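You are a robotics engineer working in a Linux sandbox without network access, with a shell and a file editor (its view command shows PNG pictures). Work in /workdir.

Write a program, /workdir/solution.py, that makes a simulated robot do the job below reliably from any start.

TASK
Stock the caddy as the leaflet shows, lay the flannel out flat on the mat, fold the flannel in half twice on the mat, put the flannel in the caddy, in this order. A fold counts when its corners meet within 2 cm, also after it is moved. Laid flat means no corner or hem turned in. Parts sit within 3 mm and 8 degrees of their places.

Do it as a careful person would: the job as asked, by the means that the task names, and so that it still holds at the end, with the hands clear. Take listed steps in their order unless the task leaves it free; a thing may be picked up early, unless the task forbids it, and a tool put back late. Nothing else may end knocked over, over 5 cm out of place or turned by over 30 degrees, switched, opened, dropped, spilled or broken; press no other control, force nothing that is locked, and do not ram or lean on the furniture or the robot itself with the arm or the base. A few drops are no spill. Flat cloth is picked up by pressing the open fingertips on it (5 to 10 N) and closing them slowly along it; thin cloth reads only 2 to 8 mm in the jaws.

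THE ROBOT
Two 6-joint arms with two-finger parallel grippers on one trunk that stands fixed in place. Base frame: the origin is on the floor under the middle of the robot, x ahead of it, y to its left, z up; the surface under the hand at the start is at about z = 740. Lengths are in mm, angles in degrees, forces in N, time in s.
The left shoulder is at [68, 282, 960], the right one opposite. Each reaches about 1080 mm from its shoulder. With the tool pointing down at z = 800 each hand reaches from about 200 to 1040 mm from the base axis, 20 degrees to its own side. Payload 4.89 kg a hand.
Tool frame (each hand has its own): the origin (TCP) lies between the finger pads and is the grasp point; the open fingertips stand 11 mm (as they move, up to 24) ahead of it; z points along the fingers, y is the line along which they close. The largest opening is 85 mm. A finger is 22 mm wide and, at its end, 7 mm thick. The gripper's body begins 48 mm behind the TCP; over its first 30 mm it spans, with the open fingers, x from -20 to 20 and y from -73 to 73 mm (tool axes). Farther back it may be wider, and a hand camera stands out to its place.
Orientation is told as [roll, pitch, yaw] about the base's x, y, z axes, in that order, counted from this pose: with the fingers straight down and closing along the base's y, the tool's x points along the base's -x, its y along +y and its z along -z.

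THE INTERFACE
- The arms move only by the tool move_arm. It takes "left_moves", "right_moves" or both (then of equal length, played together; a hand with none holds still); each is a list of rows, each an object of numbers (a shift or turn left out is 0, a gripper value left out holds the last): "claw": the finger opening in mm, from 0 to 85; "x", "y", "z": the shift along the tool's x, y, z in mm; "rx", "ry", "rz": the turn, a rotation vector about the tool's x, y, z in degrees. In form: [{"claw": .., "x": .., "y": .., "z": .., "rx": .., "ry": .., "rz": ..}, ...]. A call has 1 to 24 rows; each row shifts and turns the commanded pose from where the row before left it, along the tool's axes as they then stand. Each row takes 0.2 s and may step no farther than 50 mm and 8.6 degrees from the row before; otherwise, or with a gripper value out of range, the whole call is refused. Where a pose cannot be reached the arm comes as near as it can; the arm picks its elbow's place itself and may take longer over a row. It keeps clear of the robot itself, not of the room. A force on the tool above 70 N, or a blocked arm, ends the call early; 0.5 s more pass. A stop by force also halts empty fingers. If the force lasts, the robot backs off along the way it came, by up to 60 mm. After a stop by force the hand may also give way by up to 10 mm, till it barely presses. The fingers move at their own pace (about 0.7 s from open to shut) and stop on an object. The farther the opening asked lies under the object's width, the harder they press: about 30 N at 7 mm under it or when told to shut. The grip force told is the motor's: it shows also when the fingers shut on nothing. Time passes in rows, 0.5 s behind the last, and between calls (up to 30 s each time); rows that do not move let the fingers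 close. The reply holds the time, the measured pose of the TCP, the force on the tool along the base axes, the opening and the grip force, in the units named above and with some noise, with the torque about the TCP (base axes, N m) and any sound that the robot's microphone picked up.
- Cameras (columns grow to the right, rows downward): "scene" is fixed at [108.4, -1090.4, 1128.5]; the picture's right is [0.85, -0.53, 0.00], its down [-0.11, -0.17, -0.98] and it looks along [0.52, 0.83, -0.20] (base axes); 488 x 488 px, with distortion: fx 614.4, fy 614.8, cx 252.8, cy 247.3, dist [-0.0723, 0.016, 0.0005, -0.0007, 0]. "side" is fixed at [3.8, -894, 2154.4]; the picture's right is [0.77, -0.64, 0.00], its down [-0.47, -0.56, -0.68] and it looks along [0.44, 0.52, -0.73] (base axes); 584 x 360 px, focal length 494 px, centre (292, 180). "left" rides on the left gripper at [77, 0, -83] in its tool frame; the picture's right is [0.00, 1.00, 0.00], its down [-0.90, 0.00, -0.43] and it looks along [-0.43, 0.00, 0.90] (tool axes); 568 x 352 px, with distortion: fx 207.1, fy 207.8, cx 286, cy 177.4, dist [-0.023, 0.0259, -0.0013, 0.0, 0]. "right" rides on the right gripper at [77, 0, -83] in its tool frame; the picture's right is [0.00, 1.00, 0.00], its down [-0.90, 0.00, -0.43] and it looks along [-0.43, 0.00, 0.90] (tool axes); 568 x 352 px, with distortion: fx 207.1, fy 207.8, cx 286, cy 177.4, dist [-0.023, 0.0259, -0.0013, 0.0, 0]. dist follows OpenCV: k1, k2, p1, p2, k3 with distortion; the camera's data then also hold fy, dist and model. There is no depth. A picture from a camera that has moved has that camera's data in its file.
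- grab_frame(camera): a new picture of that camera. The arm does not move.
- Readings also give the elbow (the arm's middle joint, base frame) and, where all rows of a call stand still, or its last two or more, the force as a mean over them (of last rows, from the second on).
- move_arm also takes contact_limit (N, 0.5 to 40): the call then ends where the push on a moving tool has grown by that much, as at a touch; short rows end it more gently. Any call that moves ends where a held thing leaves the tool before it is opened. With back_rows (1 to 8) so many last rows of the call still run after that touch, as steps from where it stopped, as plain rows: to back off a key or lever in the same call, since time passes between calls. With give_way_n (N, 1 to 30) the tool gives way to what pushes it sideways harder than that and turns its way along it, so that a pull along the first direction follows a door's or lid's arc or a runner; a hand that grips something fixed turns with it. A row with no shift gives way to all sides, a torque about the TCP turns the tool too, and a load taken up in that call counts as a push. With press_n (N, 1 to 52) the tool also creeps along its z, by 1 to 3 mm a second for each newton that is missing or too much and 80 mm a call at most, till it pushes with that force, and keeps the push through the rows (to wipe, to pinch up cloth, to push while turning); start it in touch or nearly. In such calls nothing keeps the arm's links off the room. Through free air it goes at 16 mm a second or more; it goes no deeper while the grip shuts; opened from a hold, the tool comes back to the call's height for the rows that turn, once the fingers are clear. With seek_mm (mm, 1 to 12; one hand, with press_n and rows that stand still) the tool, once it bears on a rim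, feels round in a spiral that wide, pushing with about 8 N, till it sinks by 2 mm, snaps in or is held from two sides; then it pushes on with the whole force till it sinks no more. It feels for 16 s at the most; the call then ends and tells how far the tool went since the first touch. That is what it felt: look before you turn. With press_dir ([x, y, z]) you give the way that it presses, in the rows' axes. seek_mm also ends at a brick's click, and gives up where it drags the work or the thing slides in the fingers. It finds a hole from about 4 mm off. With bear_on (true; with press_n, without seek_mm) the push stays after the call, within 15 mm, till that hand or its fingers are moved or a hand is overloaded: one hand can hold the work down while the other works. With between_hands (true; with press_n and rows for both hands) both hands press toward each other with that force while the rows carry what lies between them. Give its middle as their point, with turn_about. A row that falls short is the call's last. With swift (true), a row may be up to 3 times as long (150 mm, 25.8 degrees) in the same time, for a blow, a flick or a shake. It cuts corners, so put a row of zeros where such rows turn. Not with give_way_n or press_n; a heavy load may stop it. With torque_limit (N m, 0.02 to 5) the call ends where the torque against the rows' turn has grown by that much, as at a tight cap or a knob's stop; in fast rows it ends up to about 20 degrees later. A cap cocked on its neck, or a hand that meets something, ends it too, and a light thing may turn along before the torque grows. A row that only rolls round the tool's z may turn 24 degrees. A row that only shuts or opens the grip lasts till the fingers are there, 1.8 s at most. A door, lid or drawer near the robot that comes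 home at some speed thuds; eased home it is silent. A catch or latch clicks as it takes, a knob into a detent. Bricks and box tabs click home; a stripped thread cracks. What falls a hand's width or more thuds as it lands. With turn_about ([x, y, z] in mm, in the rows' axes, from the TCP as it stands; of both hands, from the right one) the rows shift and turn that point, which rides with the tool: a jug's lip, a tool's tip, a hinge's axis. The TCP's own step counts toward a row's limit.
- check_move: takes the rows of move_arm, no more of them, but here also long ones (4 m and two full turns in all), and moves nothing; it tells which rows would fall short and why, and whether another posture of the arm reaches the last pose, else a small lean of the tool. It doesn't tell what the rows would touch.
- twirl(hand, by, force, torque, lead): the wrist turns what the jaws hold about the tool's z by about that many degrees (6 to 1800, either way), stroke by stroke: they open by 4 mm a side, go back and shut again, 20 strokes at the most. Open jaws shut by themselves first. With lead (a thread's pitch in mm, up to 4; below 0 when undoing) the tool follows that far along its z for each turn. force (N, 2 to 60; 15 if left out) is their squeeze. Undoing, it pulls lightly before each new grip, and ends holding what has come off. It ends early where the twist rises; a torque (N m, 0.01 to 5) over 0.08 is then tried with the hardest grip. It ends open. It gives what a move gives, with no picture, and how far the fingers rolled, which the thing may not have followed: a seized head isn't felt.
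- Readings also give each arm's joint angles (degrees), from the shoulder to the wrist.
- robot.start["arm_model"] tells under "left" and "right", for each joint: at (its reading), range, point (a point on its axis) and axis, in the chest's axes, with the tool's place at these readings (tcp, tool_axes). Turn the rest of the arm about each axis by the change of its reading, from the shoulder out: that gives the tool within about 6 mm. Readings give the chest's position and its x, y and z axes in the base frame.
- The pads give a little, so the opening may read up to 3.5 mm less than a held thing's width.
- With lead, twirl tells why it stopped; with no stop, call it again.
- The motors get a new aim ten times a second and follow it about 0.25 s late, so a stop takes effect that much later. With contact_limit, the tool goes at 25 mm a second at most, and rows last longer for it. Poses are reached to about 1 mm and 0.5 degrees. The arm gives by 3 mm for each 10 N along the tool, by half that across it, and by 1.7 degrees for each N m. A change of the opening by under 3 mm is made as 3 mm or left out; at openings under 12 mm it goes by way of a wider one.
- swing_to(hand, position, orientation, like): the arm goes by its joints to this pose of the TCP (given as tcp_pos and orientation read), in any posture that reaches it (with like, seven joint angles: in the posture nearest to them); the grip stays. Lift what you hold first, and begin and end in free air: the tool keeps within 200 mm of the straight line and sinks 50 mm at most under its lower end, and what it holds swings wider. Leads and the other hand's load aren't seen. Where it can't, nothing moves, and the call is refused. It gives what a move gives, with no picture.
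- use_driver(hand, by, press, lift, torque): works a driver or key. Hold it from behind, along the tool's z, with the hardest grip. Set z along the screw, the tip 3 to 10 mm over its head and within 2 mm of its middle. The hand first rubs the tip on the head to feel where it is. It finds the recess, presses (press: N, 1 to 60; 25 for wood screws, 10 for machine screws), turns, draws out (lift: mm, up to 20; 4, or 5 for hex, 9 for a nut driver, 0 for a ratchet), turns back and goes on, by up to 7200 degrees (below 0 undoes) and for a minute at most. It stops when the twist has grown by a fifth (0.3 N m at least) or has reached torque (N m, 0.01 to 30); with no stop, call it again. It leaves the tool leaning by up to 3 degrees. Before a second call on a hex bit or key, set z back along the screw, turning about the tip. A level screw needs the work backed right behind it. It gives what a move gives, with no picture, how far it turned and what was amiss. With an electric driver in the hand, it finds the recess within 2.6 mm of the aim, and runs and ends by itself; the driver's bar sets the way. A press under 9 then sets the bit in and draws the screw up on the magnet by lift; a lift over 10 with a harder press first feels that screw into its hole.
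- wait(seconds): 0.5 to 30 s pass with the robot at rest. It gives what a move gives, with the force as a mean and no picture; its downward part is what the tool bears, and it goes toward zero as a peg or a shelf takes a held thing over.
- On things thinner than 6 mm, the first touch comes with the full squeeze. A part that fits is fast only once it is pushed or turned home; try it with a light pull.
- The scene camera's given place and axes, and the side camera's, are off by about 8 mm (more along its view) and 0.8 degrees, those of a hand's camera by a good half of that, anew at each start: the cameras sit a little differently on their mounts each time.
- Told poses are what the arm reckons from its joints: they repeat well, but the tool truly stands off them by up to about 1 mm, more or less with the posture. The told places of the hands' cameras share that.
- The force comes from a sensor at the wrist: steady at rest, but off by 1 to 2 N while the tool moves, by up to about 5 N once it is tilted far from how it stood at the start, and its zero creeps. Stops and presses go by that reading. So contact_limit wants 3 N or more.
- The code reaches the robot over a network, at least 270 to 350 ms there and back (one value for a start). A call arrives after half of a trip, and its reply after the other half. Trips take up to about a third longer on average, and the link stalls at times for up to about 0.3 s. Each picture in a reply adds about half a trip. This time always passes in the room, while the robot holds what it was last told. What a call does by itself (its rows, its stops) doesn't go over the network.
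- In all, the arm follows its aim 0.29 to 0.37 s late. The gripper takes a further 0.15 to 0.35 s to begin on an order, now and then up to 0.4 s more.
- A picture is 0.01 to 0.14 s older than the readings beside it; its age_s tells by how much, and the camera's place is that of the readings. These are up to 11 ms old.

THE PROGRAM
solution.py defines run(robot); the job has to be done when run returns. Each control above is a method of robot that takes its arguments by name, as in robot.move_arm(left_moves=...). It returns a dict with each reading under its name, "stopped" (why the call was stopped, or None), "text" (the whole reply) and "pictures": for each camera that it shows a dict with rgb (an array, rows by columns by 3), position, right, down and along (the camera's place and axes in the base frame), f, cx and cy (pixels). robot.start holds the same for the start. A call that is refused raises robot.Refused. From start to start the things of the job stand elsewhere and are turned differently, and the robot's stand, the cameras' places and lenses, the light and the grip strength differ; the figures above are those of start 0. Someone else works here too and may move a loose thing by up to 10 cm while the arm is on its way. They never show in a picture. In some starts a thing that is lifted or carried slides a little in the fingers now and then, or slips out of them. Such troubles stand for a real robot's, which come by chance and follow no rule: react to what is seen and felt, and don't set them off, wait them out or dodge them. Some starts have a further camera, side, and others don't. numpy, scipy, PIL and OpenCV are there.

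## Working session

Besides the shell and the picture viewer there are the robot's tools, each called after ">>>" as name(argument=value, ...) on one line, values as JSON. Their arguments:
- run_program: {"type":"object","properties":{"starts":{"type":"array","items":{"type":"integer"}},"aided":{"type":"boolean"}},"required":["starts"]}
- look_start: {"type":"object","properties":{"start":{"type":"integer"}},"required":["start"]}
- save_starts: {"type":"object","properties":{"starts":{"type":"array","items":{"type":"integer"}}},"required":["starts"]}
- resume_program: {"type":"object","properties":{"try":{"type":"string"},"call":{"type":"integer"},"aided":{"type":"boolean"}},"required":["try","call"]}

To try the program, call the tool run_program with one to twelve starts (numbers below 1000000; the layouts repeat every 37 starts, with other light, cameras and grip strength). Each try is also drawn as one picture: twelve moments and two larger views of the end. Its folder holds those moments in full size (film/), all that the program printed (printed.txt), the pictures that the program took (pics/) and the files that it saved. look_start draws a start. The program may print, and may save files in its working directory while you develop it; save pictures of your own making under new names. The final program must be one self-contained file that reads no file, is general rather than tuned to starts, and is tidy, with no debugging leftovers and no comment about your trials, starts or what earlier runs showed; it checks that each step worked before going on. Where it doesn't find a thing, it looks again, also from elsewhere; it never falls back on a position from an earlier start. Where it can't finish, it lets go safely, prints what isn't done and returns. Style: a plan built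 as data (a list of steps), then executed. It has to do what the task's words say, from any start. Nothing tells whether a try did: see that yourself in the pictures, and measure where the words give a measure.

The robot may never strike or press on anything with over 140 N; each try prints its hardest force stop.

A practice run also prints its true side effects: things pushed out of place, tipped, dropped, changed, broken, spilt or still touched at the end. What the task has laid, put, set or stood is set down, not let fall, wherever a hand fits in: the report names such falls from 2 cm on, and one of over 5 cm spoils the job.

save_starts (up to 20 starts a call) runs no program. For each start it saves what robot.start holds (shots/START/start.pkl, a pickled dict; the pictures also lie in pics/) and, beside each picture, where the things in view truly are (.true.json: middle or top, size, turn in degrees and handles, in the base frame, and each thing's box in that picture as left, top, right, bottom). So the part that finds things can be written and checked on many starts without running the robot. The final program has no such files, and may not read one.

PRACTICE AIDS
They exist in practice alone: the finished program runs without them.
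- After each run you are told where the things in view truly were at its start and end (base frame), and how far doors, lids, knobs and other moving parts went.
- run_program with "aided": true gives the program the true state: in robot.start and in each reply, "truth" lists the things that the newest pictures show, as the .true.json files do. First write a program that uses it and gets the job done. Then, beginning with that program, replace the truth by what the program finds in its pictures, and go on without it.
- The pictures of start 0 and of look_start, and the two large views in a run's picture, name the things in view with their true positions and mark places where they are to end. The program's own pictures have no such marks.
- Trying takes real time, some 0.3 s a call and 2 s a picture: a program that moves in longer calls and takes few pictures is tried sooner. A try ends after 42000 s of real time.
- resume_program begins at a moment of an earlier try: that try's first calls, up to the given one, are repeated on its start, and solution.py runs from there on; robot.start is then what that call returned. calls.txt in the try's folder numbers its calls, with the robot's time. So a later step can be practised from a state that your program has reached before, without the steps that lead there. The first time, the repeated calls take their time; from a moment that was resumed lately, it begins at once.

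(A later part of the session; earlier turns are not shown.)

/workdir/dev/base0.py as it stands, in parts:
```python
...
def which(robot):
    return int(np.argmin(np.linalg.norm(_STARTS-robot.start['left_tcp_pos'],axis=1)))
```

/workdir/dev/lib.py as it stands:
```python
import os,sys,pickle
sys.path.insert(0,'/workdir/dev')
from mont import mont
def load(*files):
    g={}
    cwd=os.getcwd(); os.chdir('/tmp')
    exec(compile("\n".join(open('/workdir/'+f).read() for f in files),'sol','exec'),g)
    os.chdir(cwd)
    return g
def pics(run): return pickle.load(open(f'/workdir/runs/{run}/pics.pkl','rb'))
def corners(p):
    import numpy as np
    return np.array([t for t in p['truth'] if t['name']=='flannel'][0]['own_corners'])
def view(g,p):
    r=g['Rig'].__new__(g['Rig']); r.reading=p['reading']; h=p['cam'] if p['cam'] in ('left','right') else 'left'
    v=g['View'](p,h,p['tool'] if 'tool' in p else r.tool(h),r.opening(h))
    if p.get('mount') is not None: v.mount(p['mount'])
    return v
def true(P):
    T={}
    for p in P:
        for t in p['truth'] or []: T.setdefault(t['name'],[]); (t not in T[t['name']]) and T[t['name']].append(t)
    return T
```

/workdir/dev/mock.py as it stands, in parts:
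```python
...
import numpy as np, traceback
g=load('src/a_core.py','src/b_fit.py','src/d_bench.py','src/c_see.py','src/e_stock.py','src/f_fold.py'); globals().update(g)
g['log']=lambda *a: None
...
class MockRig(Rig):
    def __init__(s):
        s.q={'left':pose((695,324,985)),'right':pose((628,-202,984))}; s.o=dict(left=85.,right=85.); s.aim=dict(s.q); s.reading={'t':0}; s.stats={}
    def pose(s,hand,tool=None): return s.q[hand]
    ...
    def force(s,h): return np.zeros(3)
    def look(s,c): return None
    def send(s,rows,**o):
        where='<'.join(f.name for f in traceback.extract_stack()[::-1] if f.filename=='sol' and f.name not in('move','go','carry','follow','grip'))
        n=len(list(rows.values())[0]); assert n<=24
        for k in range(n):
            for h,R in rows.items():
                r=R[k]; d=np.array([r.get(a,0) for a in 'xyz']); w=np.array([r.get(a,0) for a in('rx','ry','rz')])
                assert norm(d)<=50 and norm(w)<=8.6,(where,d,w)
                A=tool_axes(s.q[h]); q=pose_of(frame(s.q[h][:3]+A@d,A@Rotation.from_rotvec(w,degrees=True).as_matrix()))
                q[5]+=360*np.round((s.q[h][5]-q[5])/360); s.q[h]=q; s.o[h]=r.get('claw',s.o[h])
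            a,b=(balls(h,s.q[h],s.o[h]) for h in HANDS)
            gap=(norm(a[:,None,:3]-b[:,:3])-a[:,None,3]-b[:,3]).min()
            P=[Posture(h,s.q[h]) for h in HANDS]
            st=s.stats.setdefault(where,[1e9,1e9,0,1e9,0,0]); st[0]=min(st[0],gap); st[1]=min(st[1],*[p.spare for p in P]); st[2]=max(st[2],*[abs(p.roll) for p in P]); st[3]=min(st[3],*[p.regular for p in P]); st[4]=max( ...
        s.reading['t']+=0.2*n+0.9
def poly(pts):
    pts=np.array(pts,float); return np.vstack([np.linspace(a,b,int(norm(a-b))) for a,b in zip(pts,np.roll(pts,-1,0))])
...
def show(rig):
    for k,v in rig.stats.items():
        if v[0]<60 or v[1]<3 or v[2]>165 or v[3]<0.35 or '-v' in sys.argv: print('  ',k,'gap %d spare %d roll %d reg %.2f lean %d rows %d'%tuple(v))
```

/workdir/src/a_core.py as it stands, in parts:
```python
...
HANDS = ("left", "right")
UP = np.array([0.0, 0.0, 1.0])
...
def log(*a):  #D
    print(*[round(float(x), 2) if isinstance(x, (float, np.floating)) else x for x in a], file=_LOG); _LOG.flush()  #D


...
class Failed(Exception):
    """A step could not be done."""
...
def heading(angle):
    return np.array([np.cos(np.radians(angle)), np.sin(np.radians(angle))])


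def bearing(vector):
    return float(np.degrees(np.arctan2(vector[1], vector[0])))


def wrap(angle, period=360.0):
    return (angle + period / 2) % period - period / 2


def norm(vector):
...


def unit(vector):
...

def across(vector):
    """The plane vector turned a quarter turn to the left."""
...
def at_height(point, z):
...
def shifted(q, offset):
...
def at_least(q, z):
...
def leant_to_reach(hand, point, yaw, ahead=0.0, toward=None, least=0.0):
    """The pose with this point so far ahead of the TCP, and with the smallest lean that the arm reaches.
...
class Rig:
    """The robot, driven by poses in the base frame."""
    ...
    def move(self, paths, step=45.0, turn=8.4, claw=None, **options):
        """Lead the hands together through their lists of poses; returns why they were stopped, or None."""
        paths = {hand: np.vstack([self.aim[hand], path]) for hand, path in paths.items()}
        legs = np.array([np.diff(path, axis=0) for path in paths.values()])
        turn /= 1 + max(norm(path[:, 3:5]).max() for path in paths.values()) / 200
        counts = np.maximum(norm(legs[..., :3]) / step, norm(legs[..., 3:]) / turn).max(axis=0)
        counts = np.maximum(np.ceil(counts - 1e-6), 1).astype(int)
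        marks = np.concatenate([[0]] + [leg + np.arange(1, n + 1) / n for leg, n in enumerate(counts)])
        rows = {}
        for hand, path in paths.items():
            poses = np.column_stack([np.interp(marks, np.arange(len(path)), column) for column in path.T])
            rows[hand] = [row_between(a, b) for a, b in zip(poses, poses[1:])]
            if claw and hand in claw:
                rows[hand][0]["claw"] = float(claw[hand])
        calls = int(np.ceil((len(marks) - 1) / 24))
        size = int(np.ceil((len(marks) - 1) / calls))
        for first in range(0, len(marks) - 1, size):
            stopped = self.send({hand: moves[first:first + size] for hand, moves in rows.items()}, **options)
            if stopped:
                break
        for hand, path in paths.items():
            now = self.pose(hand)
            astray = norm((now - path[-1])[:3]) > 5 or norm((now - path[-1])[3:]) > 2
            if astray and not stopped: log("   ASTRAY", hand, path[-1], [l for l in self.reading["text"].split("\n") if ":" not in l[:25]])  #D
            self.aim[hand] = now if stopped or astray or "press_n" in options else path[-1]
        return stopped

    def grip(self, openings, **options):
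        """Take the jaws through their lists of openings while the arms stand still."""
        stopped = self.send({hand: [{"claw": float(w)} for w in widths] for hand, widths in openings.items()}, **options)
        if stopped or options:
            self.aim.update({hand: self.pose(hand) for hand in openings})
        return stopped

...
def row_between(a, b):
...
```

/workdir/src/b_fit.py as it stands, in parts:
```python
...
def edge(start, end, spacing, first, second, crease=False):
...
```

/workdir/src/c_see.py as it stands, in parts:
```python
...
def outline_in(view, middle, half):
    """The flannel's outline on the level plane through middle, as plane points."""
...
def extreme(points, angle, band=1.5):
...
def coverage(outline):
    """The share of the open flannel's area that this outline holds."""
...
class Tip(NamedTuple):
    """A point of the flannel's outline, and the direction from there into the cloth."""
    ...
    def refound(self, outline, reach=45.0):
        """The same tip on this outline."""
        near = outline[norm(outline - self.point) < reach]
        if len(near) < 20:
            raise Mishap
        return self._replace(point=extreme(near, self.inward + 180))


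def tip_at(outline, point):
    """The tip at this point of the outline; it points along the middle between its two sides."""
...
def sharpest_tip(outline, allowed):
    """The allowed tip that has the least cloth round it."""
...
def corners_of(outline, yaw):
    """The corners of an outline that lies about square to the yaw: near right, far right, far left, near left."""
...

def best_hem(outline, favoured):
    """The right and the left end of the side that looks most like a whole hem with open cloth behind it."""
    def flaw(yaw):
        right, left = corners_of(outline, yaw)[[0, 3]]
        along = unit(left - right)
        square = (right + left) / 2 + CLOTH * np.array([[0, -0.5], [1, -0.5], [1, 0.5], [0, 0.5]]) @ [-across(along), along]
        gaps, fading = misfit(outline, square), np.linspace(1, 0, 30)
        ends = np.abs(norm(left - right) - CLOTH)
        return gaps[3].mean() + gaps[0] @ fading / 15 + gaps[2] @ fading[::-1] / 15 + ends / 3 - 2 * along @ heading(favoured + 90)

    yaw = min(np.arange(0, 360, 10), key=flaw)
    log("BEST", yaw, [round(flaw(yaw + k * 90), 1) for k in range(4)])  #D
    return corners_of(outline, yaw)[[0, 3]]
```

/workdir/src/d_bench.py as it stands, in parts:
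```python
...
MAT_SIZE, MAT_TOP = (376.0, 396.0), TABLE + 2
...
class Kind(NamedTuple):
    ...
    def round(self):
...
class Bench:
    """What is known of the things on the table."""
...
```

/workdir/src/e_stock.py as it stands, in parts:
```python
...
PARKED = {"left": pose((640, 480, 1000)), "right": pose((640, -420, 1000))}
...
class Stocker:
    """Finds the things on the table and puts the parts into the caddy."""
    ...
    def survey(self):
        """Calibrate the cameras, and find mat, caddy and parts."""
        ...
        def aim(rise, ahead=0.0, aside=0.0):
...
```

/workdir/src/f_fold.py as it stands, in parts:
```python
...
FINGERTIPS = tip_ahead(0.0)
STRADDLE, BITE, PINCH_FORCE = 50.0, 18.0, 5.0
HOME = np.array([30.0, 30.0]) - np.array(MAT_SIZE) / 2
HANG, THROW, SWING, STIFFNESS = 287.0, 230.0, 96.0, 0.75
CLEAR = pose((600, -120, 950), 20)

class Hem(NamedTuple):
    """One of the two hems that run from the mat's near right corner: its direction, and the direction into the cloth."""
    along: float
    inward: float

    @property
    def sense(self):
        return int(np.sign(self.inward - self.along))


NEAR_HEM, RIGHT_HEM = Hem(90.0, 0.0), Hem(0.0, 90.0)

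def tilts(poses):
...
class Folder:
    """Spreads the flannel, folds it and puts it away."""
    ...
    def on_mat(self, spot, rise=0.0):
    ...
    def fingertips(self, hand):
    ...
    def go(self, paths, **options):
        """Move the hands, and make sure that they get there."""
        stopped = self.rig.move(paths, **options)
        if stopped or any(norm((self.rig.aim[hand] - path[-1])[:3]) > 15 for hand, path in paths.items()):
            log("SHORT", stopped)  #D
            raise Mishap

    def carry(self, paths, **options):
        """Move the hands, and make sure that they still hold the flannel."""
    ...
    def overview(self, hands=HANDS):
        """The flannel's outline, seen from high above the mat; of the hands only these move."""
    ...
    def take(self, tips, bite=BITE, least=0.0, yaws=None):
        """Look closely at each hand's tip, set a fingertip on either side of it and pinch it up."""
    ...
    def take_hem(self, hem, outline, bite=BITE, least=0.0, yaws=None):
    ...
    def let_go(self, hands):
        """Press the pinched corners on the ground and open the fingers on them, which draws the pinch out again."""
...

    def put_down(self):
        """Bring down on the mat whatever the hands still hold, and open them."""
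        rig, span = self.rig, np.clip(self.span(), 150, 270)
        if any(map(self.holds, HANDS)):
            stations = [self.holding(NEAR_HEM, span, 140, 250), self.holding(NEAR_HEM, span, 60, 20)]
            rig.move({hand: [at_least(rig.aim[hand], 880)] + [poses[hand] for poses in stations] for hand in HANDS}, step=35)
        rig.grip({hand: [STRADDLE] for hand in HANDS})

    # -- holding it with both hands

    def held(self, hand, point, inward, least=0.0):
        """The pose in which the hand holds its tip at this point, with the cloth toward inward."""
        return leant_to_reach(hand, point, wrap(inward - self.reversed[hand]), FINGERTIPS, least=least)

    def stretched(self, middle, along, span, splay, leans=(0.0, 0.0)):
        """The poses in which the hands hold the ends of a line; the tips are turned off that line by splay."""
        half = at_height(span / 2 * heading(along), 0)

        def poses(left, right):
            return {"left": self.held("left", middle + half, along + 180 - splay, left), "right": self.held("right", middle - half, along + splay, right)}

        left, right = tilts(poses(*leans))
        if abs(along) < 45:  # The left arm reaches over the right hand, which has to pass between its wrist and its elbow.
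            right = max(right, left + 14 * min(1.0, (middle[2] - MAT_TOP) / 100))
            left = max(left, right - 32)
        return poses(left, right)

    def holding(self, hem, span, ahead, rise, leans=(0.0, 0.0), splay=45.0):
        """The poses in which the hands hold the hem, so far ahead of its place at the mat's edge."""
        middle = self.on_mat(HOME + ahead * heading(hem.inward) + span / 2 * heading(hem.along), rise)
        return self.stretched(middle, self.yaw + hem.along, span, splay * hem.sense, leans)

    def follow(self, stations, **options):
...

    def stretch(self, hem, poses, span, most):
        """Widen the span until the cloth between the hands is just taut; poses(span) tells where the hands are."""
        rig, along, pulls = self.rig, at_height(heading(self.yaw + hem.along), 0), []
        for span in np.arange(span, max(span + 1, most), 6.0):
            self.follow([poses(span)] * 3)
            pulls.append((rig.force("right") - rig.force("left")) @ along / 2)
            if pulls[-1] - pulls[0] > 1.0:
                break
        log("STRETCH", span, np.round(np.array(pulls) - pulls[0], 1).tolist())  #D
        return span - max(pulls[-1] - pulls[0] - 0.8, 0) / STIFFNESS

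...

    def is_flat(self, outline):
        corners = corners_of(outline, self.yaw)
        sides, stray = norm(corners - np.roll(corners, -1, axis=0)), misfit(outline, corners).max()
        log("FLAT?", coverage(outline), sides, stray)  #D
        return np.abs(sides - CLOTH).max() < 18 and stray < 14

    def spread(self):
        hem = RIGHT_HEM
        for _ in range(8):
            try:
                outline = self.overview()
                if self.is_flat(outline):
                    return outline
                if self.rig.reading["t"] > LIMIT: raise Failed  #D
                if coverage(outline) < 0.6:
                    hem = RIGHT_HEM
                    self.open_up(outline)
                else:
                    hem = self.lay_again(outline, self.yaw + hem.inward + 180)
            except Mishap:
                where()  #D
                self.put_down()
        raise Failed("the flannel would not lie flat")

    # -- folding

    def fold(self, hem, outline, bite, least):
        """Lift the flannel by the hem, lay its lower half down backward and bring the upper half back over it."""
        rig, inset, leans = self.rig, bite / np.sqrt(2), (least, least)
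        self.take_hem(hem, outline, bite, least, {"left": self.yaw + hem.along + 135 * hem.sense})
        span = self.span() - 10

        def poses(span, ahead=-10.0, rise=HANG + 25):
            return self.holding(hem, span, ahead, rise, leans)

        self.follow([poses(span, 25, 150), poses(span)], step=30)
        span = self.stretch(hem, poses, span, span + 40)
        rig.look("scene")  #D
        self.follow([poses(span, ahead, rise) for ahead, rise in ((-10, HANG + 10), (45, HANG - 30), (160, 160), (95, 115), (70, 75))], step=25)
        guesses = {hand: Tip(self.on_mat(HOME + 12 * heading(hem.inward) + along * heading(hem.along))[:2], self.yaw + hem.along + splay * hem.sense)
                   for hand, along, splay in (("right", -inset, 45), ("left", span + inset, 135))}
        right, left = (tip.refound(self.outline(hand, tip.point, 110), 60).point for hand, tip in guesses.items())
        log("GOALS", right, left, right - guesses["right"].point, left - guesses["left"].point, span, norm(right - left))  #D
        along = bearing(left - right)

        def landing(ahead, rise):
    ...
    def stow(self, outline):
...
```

```bash
cd /workdir && cp src/f_fold.py dev/f_fold_v3.txt && cp src/c_see.py dev/c_see_v3.txt && python - <<'EOF'
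import re
p='src/a_core.py'; s=open(p).read()
a=s.index("        rows = {}\n        for hand, path in paths.items():"); b=s.index("    def grip(self")
s=s[:a]+'''        poses = {hand: np.column_stack([np.interp(marks, np.arange(len(path)), column) for column in path.T]) for hand, path in paths.items()}
        for batch in np.array_split(np.arange(1, len(marks)), np.ceil((len(marks) - 1) / 24)):
            rows = {hand: [row_between(way[k - 1], way[k]) for k in batch] for hand, way in poses.items()}
            for hand in set(rows) & set(claw or ()):
                rows[hand][0]["claw"] = float(claw[hand])
            stopped = self.send(rows, **options)
            misses = {hand: self.pose(hand) - way[batch[-1]] for hand, way in poses.items()}
            for hand, miss in misses.items():
                astray = stopped or norm(miss[:3]) > 5 or norm(miss[3:]) > 2
                if astray and not stopped: log("   ASTRAY", hand, miss, [l[:200] for l in self.reading["text"].split("\\n") if ":" not in l[:25]][:1])  #D
                self.aim[hand] = poses[hand][batch[-1]] + (miss if astray or "press_n" in options else 0)
            if stopped or max(norm(miss[:3]) for miss in misses.values()) > 15:
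                return stopped or "fell short"
        return None

'''+s[b:]
open(p,'w').write(s)

p='src/c_see.py'; s=open(p).read()
s=s.replace('''        near = outline[norm(outline - self.point) < reach]
        if len(near) < 20:
            raise Mishap
        return self._replace(point=extreme(near, self.inward + 180))
''','''        near = outline[norm(outline - self.point) < reach]
        if len(near) < 20:
            raise Mishap
        depth = near @ heading(self.inward) + 0.25 * np.abs((near - self.point) @ heading(self.inward + 90))
        return self._replace(point=near[depth < depth.min() + 1.5].mean(axis=0))
''')
a=s.index("def best_hem")
s=s[:a]+'''def beside(outline, tip, distance):
    """The point of the straighter side that lies at this distance from the tip."""
    ring = np.roll(outline, -norm(outline - tip.point).argmin(), axis=0)
    sides = [side[:np.argmax(norm(side - tip.point) > distance + 25)] for side in (ring, ring[::-1])]
    side = min(sides, key=lambda side: np.abs((side - side[0]) @ across(unit(side[-1] - side[0]))).mean())
    point = side[np.argmax(norm(side - tip.point) > distance)]
    normal = across(unit(side[-1] - side[len(side) // 2]))
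    inside = cv2.pointPolygonTest(outline.astype(np.float32), tuple(map(float, point + 6 * normal)), False) > 0
    return Tip(point, bearing(normal if inside else -normal))
'''
open(p,'w').write(s)

p='src/f_fold.py'; s=open(p).read()
s=s.replace("HANG, THROW, SWING, STIFFNESS = 287.0, 230.0, 96.0, 0.75\n",'''HANG, STIFFNESS = 287.0, 0.75
FLING = ((70, 330), (-55, 320), (50, 320), (170, 300), (200, 320), (180, 280), (180, 150), (120, 50), (20, 28), (0, 8))
''')
s=s.replace('''    along: float
    inward: float

    @property
    def sense''','''    along: float
    inward: float
    start: tuple = (0.0, 0.0)

    @property
    def sense''')
s=s.replace("NEAR_HEM, RIGHT_HEM = Hem(90.0, 0.0), Hem(0.0, 90.0)","NEAR_HEM, RIGHT_HEM, FAR_HEM = Hem(90.0, 0.0), Hem(0.0, 90.0), Hem(90.0, 180.0, (270.0, 0.0))")
s=s.replace('''        stopped = self.rig.move(paths, **options)
        if stopped or any(norm((self.rig.aim[hand] - path[-1])[:3]) > 15 for hand, path in paths.items()):
''','''        stopped = self.rig.move(paths, **options)
        if stopped:
''')
a=s.index("    def put_down(self)"); b=s.index("    # -- holding it with both hands")
s=s[:a]+'''    def put_down(self):
        """Bring the flannel down on the mat, if a hand still holds it, and open the hands."""
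        rig = self.rig
        hand = next(filter(self.holds, HANDS), None)
        for other in HANDS[::-1]:
            if other != hand:
                rig.grip({other: [STRADDLE]})
                rig.move({other: [at_least(rig.aim[other], 900), PARKED[other]]})
        if hand:
            stations = [self.held(hand, self.on_mat(HOME + ahead, rise), self.yaw + 45) for ahead, rise in ((140, 430), (40, 25))]
            rig.move({hand: [at_least(rig.aim[hand], 1050), *stations]})
            rig.grip({hand: [STRADDLE]})

'''+s[b:]
s=s.replace('''    def stretched(self, middle, along, span, splay, leans=(0.0, 0.0)):''','''    def stretched(self, middle, along, span, splay, leans=(0.0, 0.0), twist=0.0):''')
s=s.replace("self.held(\"right\", middle - half, along + splay, right)}","self.held(\"right\", middle - half, along + splay + twist, right)}")
s=s.replace("leans=(0.0, 0.0), splay=45.0):\n        \"\"\"The poses in which the hands hold the hem","leans=(0.0, 0.0), splay=45.0, twist=0.0):\n        \"\"\"The poses in which the hands hold the hem")
s=s.replace("middle = self.on_mat(HOME + ahead * heading(hem.inward)","middle = self.on_mat(HOME + hem.start + ahead * heading(hem.inward)")
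s=s.replace("span, splay * hem.sense, leans)\n","span, splay * hem.sense, leans, twist)\n")
a=s.index("    def stretch(self"); b=s.index("    def is_flat(")
s=s[:a]+'''    def stretch(self, hem, poses, span, most, pull=3.0):
        """Widen the span until the cloth between the hands is taut; poses(span) tells where the hands are."""
        rig, along, pulls = self.rig, at_height(heading(self.yaw + hem.along), 0), []
        for span in np.arange(span, max(span + 1, most), 7.0):
            self.follow([poses(span)] * 3)
            pulls.append((rig.force("right") - rig.force("left")) @ along / 2)
            if pulls[-1] - min(pulls) > 0.7 * pull:
                break
        log("STRETCH", span, np.round(np.array(pulls) - min(pulls), 1).tolist())  #D
        return span - max(pulls[-1] - min(pulls) - pull, 0) / STIFFNESS

    def shake(self, poses):
        """Shake the creases out of the hanging flannel; poses(offset) tells where the hands are."""
        def rows(offsets):
            stations = [poses(offset) for offset in offsets]
            self.carry({hand: [station[hand] for station in stations] for hand in stations[0]}, step=149, turn=25, swift=True)
        self.rig.look("scene")  #D
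        for kind in V["shake"]:
            log("SHAKE", kind)  #D
            rows({"a": [72, -72] * 6 + [0], "p": [72, 72, -72, -72] * 3 + [72, 72, 0], "t": [72, -72, 0] * 4}[kind])
            self.rig.look("scene")  #D
            self.rig.look("scene")  #D
            self.rig.robot.wait(seconds=1.0)
            self.rig.look("scene")  #D

    def fling(self, hem):
        """Lift the held hem, pull it taut, shake the flannel, fling it out over the mat and draw it back."""
        span, leans = self.span() - 10, tilts(self.holding(hem, 290, 200, 325))

        def poses(span, ahead=100.0, rise=330.0):
            return self.holding(hem, span, ahead, rise, min(1.0, rise / 280) * leans)

        self.follow([poses(span, 40, 150), poses(span)], step=35)
        span = self.stretch(hem, poses, span, 310)
        self.shake(lambda offset: poses(span, 100 + offset))
        span = self.stretch(hem, poses, span - 7, 310)
        log("LAY fling", hem.along, span, leans)  #D
        self.follow([poses(span, 150)] * 4)
        self.follow([poses(span, *station) for station in FLING], step=149, turn=25, swift=True)
        self.let_go(HANDS)

    def draw_over_edge(self):
        """Lift the held hem, turn it to the far side, shake the flannel before the table and draw it up over the edge."""
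        span = self.span() - 10
        along = bearing(self.fingertips("left") - self.fingertips("right")) - self.yaw

        def poses(span, ahead=350.0, rise=335.0, lean=35.0, twist=0.0):
            return self.holding(FAR_HEM, span, ahead, rise, (lean, lean), twist=twist)

        turning = [self.stretched(self.on_mat(HOME + np.array(spot), rise), self.yaw + angle, span, 45)
                   for spot, rise, angle in (((130, 40), 150, along), ((110, 70), 330, 0.7 * along + 27), ((50, 120), 335, 0.3 * along + 63))]
        self.follow(turning + [poses(span)], step=35)
        span = self.stretch(FAR_HEM, poses, span, 310)
        self.shake(lambda offset: poses(span, 350 + offset))
        span = self.stretch(FAR_HEM, poses, span - 7, 310)
        end = next(ahead for ahead in range(0, 100, 4) if tilts(poses(span, ahead, 10, 0))[1] < 58)
        lean = tilts(poses(span, end, 10, 0))[1]
        twist = np.clip(1.5 * lean - 20, 0, 45)
        log("LAY edge", span, end, lean)  #D
        self.follow([poses(span, 380), poses(span, 380, 170), poses(span, 270, 95, 25), poses(span, end + 60, 35, 0, twist), poses(span, end, 10 + lean / 6, 0, twist)], step=30)
        if lean < 25:
            self.let_go(HANDS)
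        else:
            self.rig.grip({"right": [20]})
            self.go({"right": [shifted(self.rig.aim["right"], (-5, -5, 70))]})
            self.let_go(["left"])

    # -- spreading

    def draw_out(self, tip):
        """Lift the flannel by this tip and draw it across the mat; returns its outline round the tail, by the right hand."""
        def along_diagonal(ahead, rise):
            return self.held("left", self.on_mat(HOME + (0, 15) + ahead * heading(45), rise), self.yaw + 225)

        self.take({"left": tip}, bite=14.0)
        self.carry({"left": [shifted(self.rig.aim["left"], 150 * UP), along_diagonal(40, 435)]}, step=40)
        self.shake(lambda offset: {"left": along_diagonal(40 + offset, 435)})
        self.carry({"left": [along_diagonal(-35, 435)] * 4 + [along_diagonal(15, 385), along_diagonal(250, 170), along_diagonal(385, 25)]}, step=35)
        self.go({"right": [leant_to_reach("right", self.on_mat(HOME + 10, 200), 45.0)]}, claw={"right": STRADDLE})
        log("TAILPIC")  #D
        return self.outline("right", self.on_mat(HOME + 70), 190)

    def open_up(self, outline):
        """Get the heaped flannel by two neighbouring corners."""
        tip = sharpest_tip(outline, self.over_mat)
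        for attempt in range(4):
            outline = self.draw_out(tip)
            tip = tip_at(outline, extreme(outline, self.yaw + 225))
            length = norm(tip.point - self.fingertips("left")[:2])
            log("TAIL", tip.point, tip.inward, length)  #D
            if 325 < length < (380 if attempt < 2 and not V["wipe"] else 450):
                break
            if not V["wipe"] and length > 290:
                tip = beside(outline, tip, 70.0)
            self.rig.grip({"left": [STRADDLE]})
            self.go({"left": [shifted(self.rig.aim["left"], 80 * UP)], "right": [CLEAR]})
        else:
            raise Mishap
        self.take({"right": tip})
        span = self.span() - 10
        leans = tilts(self.holding(NEAR_HEM, span + 20, 230, 290, splay=0.0))

        def poses(span, ahead=230.0, rise=290.0):
            return self.holding(NEAR_HEM, span, ahead, rise, min(1.0, rise / 250) * leans, 0.0)

        self.follow([poses(span, 60, 150), poses(span)], step=35)
        span = self.stretch(NEAR_HEM, poses, span, min(span + 70, 430), 1.5)
        log("LAY triangle", span)  #D
        self.follow([poses(span, 230, 255), poses(span, 120, 130), poses(span, 20, 40), poses(span, -15, 12)], step=35)
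        self.let_go(["left"])
        outline = self.overview(["left"])
        if V["wipe"]:  #D
            apex = tip_at(outline, extreme(outline, self.yaw - 10))  #D
            at = lambda d, rise=0: leant_to_reach("left", at_height(apex.point + d * heading(apex.inward), MAT_TOP + 7 + rise), wrap(apex.inward, 180), FINGERTIPS)  #D
            self.go({"left": [at(35, 100), at(35, 20), at(35)]}, claw={"left": 0})  #D
            self.rig.move({"left": [at(35)] * 5 + [at(85)]}, step=10, press_n=V["wipe"])  #D
            outline = self.overview(["left"])  #D
        self.take({"left": tip_at(outline, extreme(outline, self.yaw - 10))})
        log("SPAN", self.span())  #D
        if not 170 < self.span() < 315:
            raise Mishap

'''+s[b:]
a=s.index("    def spread(self)"); b=s.index("    # -- folding")
s=s[:a]+'''    def spread(self):
        hem = RIGHT_HEM
        for _ in range(8):
            try:
                outline = self.overview()
                if self.is_flat(outline):
                    return outline
                if self.rig.reading["t"] > LIMIT: raise Failed  #D
                corners = corners_of(outline, self.yaw)
                hem = NEAR_HEM if hem == RIGHT_HEM else RIGHT_HEM
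                if norm(corners[hem.sense] - corners[0]) < 200:
                    hem = NEAR_HEM if hem == RIGHT_HEM else RIGHT_HEM
                if coverage(outline) < 0.55 or norm(corners[hem.sense] - corners[0]) < 200:
                    hem = RIGHT_HEM
                    self.open_up(outline)
                else:
                    self.take_hem(hem, outline)
                if hem == RIGHT_HEM and V["edge"]:
                    self.draw_over_edge()
                else:
                    self.fling(hem)
            except Mishap:
                where()  #D
                self.put_down()
        raise Failed("the flannel would not lie flat")

'''+s[b:]
s=s.replace("span = self.stretch(hem, poses, span, span + 40)\n        rig.look","span = self.stretch(hem, poses, span, span + 40, 1.2)\n        rig.look")
open(p,'w').write(s)

import pickle
starts=[0,1,3,5,6,8,9,13,14,15,18,24]
tab={}
for k,st in enumerate(starts):
    d=pickle.load(open(f'shots/{st}/start.pkl','rb'))
    tab[st]=[round(float(x)) for x in list(d['left_tcp_pos'])+list(d['right_tcp_pos'])]
state=[l for l in open('runs/019_start1/log.txt') if l.startswith('STATE')][0][6:]
open('dev/exp8.py','w').write(f'''

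LIMIT = 300
STARTS = {tab}
VARIANTS = {{0: ("ap", 1, 0), 1: ("pa", 1, 2.0), 3: ("a", 0, 0), 5: ("p", 1, 0), 6: ("t", 1, 0), 8: ("ap", 1, 0), 9: ("ap", 0, 4.0), 13: ("pa", 0, 0), 14: ("a", 1, 0), 15: ("pa", 0, 0), 18: ("a", 1, 1.0), 24: ("pt", 1, 0)}}
V = {{}}
STATE1 = {state}

def where():
    import traceback
    log("MISHAP", " < ".join(f"{{f.name}}:{{f.lineno}}" for f in traceback.extract_tb(__import__("sys").exc_info()[2])))


def run(robot):
    resumed = robot.start.get("t", 99) > 1
    if resumed:
        robot.start.update(robot.wait(seconds=0.5))
    rig, bench = Rig(robot), Bench()
    stocker, folder = Stocker(rig, bench), Folder(rig, bench)
    bench.search = lambda *a: None
    try:
        if resumed:
            rig.mounts = {{k: np.array(v) for k, v in STATE1["mounts"].items()}}
            rig.eyes = {{k: np.array(v) for k, v in STATE1["eyes"].items()}}
            bench.mat, bench.caddy = np.array(STATE1["mat"]), np.array(STATE1["caddy"])
            log("calibration 1", [0] * 12 + STATE1["mat"])
            for rows in ([dict(z=-10.0)], [dict(x=-900.0), dict(z=10.0)]):
                reply = robot.check_move(left_moves=rows)
                log("CHECK", {{k: v for k, v in reply.items()}})
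            outline = folder.overview()
            folder.is_flat(outline)
        else:
            here = np.r_[robot.start["left_tcp_pos"], robot.start["right_tcp_pos"]]
            V.update(zip(("shake", "edge", "wipe"), VARIANTS[min(STARTS, key=lambda s: norm(here - STARTS[s]))]))
            log("VARIANT", V)
            stocker.survey()
            log("STATE", dict(mounts={{k: v.tolist() for k, v in rig.mounts.items()}}, mat=list(map(float, bench.mat)), caddy=list(map(float, bench.caddy)), eyes={{k: v.tolist() for k, v in rig.eyes.items()}}))
            outline = folder.spread()
        if rig.reading["t"] < LIMIT:
            outline = folder.fold(RIGHT_HEM, outline, 18.0, 0.0)
            outline = folder.fold(NEAR_HEM, outline, 24.0, 14.0)
            folder.stow(outline)
    except (Mishap, Failed, robot.Refused):
        where()
        log(__import__("sys").exc_info()[1])
        rig.look("scene")
    finally:
        pickle.dump(_PICS, open("pics.pkl", "wb"))
''')
print(tab)
EOF
cd dev && sed -i 's/assert norm(d)<=50 and norm(w)<=8.6/assert norm(d)<=50*(3 if o.get("swift") else 1) and norm(w)<=8.6*(3 if o.get("swift") else 1)/; s/s.stats={}/s.stats={}; s.robot=s/; s/    def look(s,c): return None/    def look(s,c): return None\n    def wait(s,seconds): pass/' mock.py && cat > t32.py <<'EOF'
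from mock import *
g['V']=dict(shake='ap',edge=1,wipe=2.0)
for cx,cy in ((763,-140),(763,-40),(763,60),(813,-90),(813,10),(813,60)):
    print(cx,cy); rig=MockRig(); b=bench(cx,cy); F=Folder(rig,b)
    sq=poly([F.on_mat(HOME-13+300*np.array(p))[:2] for p in ((0,0),(1,0),(1,1),(0,1))])
    F.outline=lambda *a: sq
    rig.force=lambda h: np.array([1,1,0])*(1 if h=='right' else 0)*max(0,F.span()-278)
    F.overview(); F.take_hem(RIGHT_HEM,sq); F.draw_over_edge(); print('  end',rig.aim['right'])
    F.overview(); F.take_hem(NEAR_HEM,sq); F.fling(NEAR_HEM)
    F.overview(); F.take_hem(RIGHT_HEM,sq); F.fling(RIGHT_HEM)
    F.overview(); F.take_hem(RIGHT_HEM,sq); F.put_down()
    show(rig); print('  t',rig.reading['t'])
EOF
python t32.py
```

```text
{0: [695, 324, 986, 628, -202, 984], 1: [564, 289, 1055, 413, -585, 1089], 3: [599, 292, 1086, 713, -360, 1031], 5: [671, 332, 1032, 628, -161, 1057], 6: [647, 395, 1076, 429, -557, 1110], 8: [580, 433, 1075, 617, -78, 994], 9: [644, 279, 1086, 397, -627, 998], 13: [693, 281, 997, 653, -267, 1049], 14: [644, 461, 997, 592, -119, 1001], 15: [632, 360, 1076, 555, -79, 1019], 18: [709, 273, 1020, 679, -190, 1010], 24: [559, 300, 1059, 662, -195, 1059]}
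763 -140
  end [891.3  35.  847.4   8.8   4.8 135. ]
   overview gap 103 spare 0 roll 114 reg 1.00 lean 10 rows 37
   put_down gap 84 spare -51 roll 126 reg 1.00 lean 1 rows 44
  t 164.29999999999998
763 -40
  end [887.5 132.  848.   18.3  12.2 148. ]
   fling gap 50 spare 12 roll 60 reg 0.99 lean 30 rows 52
   put_down gap 75 spare -26 roll 134 reg 1.00 lean 0 rows 46
  t 165.29999999999998
763 60
  end [877.8 222.4 847.5  31.4  24.7 178. ]
   overview gap 59 spare 18 roll 146 reg 1.00 lean 40 rows 50
   fling gap 28 spare 10 roll 71 reg 0.99 lean 39 rows 52
   rows<shake<fling gap 35 spare 14 roll 67 reg 0.99 lean 39 rows 56
   put_down gap 43 spare -1 roll 142 reg 1.00 lean 0 rows 48
  t 172.79999999999998
813 -90
  end [930.8  76.7 848.   22.6  12.9 154. ]
   overview gap 101 spare 2 roll 132 reg 1.00 lean 26 rows 41
   put_down gap 64 spare -41 roll 130 reg 1.00 lean 9 rows 46
  t 167.9
813 10
  end [ 925.7  172.2  846.8   37.9   26.  -180. ]
   overview gap 76 spare 3 roll 208 reg 0.99 lean 45 rows 55
   draw_over_edge gap 73 spare 10 roll 208 reg 0.98 lean 45 rows 89
   let_go<draw_over_edge gap 172 spare 22 roll 208 reg 0.99 lean 45 rows 13
   fling gap 55 spare 13 roll 64 reg 0.99 lean 38 rows 52
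   put_down gap 72 spare -49 roll 138 reg 1.00 lean 1 rows 47
  t 182.39999999999995
813 60
  end [ 896.9  220.4  845.9   41.3   31.6 -180. ]
   overview gap 58 spare 5 roll 211 reg 0.99 lean 52 rows 57
   take<take_hem gap 58 spare 10 roll 65 reg 1.00 lean 3 rows 136
   draw_over_edge gap 51 spare 11 roll 212 reg 0.98 lean 52 rows 91
   let_go<draw_over_edge gap 174 spare 25 roll 211 reg 0.99 lean 52 rows 13
   fling gap 56 spare 10 roll 68 reg 0.99 lean 50 rows 52
   let_go<fling gap 57 spare 11 roll 66 reg 1.00 lean 3 rows 26
   put_down gap 55 spare -47 roll 141 reg 1.00 lean 0 rows 48
  t 184.2
```

```bash
cd /workdir && sed -i 's/twist = np.clip(1.5 \* lean - 20, 0, 45)/twist = np.clip(1.5 * lean - 20, 0, 40)/; s/rig.move({hand: \[at_least(rig.aim\[hand\], 1050), \*stations\]})/rig.move({hand: stations})/' src/f_fold.py && cd dev && python t32.py | tail -12 && cd .. && dev/build.sh src/a_core.py src/b_fit.py src/d_bench.py src/c_see.py src/e_stock.py src/f_fold.py dev/exp8.py && python -c "import solution" && rm -f log.txt && cd dev && cat > t33.py <<'EOF'
from lib import *
import numpy as np,cv2
g=load('src/a_core.py','src/b_fit.py','src/d_bench.py','src/c_see.py'); globals().update(g)
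P=pics('019_start9'); v=view(g,P[31]); o=outline_in(v,np.array([783,205,745.]),300); t=tip_at(o,extreme(o,0)); print(t,beside(o,t,70.), beside(o,t,70.).refound(o), t.refound(o))
EOF
python t33.py
```

```text
  end [925.7 172.2 846.8  37.9  26.  175. ]
   fling gap 55 spare 13 roll 64 reg 0.99 lean 38 rows 52
  t 169.09999999999997
813 60
  end [896.9 220.4 845.9  41.3  31.6 175. ]
   overview gap 58 spare 5 roll 143 reg 0.99 lean 52 rows 51
   take<take_hem gap 58 spare 10 roll 65 reg 1.00 lean 3 rows 136
   draw_over_edge gap 51 spare 11 roll 143 reg 0.98 lean 52 rows 50
   fling gap 56 spare 10 roll 68 reg 0.99 lean 49 rows 52
   let_go<fling gap 57 spare 11 roll 66 reg 1.00 lean 3 rows 26
   put_down gap 55 spare 6 roll 141 reg 1.00 lean 0 rows 41
  t 170.7
Tip(point=array([822.8, 217. ]), inward=169.90440482469026) Tip(point=array([769., 172.]), inward=127.3493490446406) Tip(point=array([769.5, 172.8]), inward=127.3493490446406) Tip(point=array([822.9, 216.5]), inward=169.90440482469026)
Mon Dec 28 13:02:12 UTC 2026
```

>>> resume_program(try="007_start1", call=51, aided=true)

```text
start 1: the program ran to its end; ended at 118 s after 7 calls; force stops 0; side effects: pk flannel on the floor; picture: runs/020_start1/film.png
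truly, at the start (base frame, mm): red compound stick middle [997.0, -211.0, 771.0], turned 40.0 degrees; green compound stick middle [843.0, -218.0, 771.0], turned 55.0 degrees; white compound stick middle [751.0, -326.0, 771.0], turned 105.0 degrees; felt drum middle [999.0, -302.0, 754.0], turned 20.0 degrees; felt drum middle [736.0, -191.0, 754.0], turned 3.0 degrees; polish pot middle [859.0, -400.0, 764.0], turned 156.0 degrees; flannel middle [847.0, 331.0, 765.0], its own corners [[851.0, 435.0, 763.0], [825.0, 343.0, 743.0], [818.0, 210.0, 743.0], [904.0, 341.0, 743.0]], 18% lying open; mat top [833.0, 305.0, 742.0], turned -90.0 degrees; caddy top [781.0, -40.0, 746.0], turned -90.0 degrees
truly, at the end (base frame, mm): red compound stick middle [997.0, -211.0, 771.0], turned 40.0 degrees; green compound stick middle [843.0, -218.0, 771.0], turned 55.0 degrees; white compound stick middle [751.0, -326.0, 771.0], turned 105.0 degrees; felt drum middle [999.0, -302.0, 754.0], turned 20.0 degrees; felt drum middle [736.0, -191.0, 754.0], turned 3.0 degrees; polish pot middle [859.0, -400.0, 764.0], turned 156.0 degrees; flannel middle [638.0, -5.0, 10.0], its own corners [[728.0, 53.0, 5.0], [549.0, 154.0, 1.0], [561.0, -100.0, 16.0], [665.0, -184.0, 1.0]], 45% lying open; mat top [833.0, 305.0, 742.0], turned -90.0 degrees; caddy top [781.0, -40.0, 746.0], turned -90.0 degrees; polishing caddy middle [813.0, -40.0, 764.0], turned -90.0 degrees
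```

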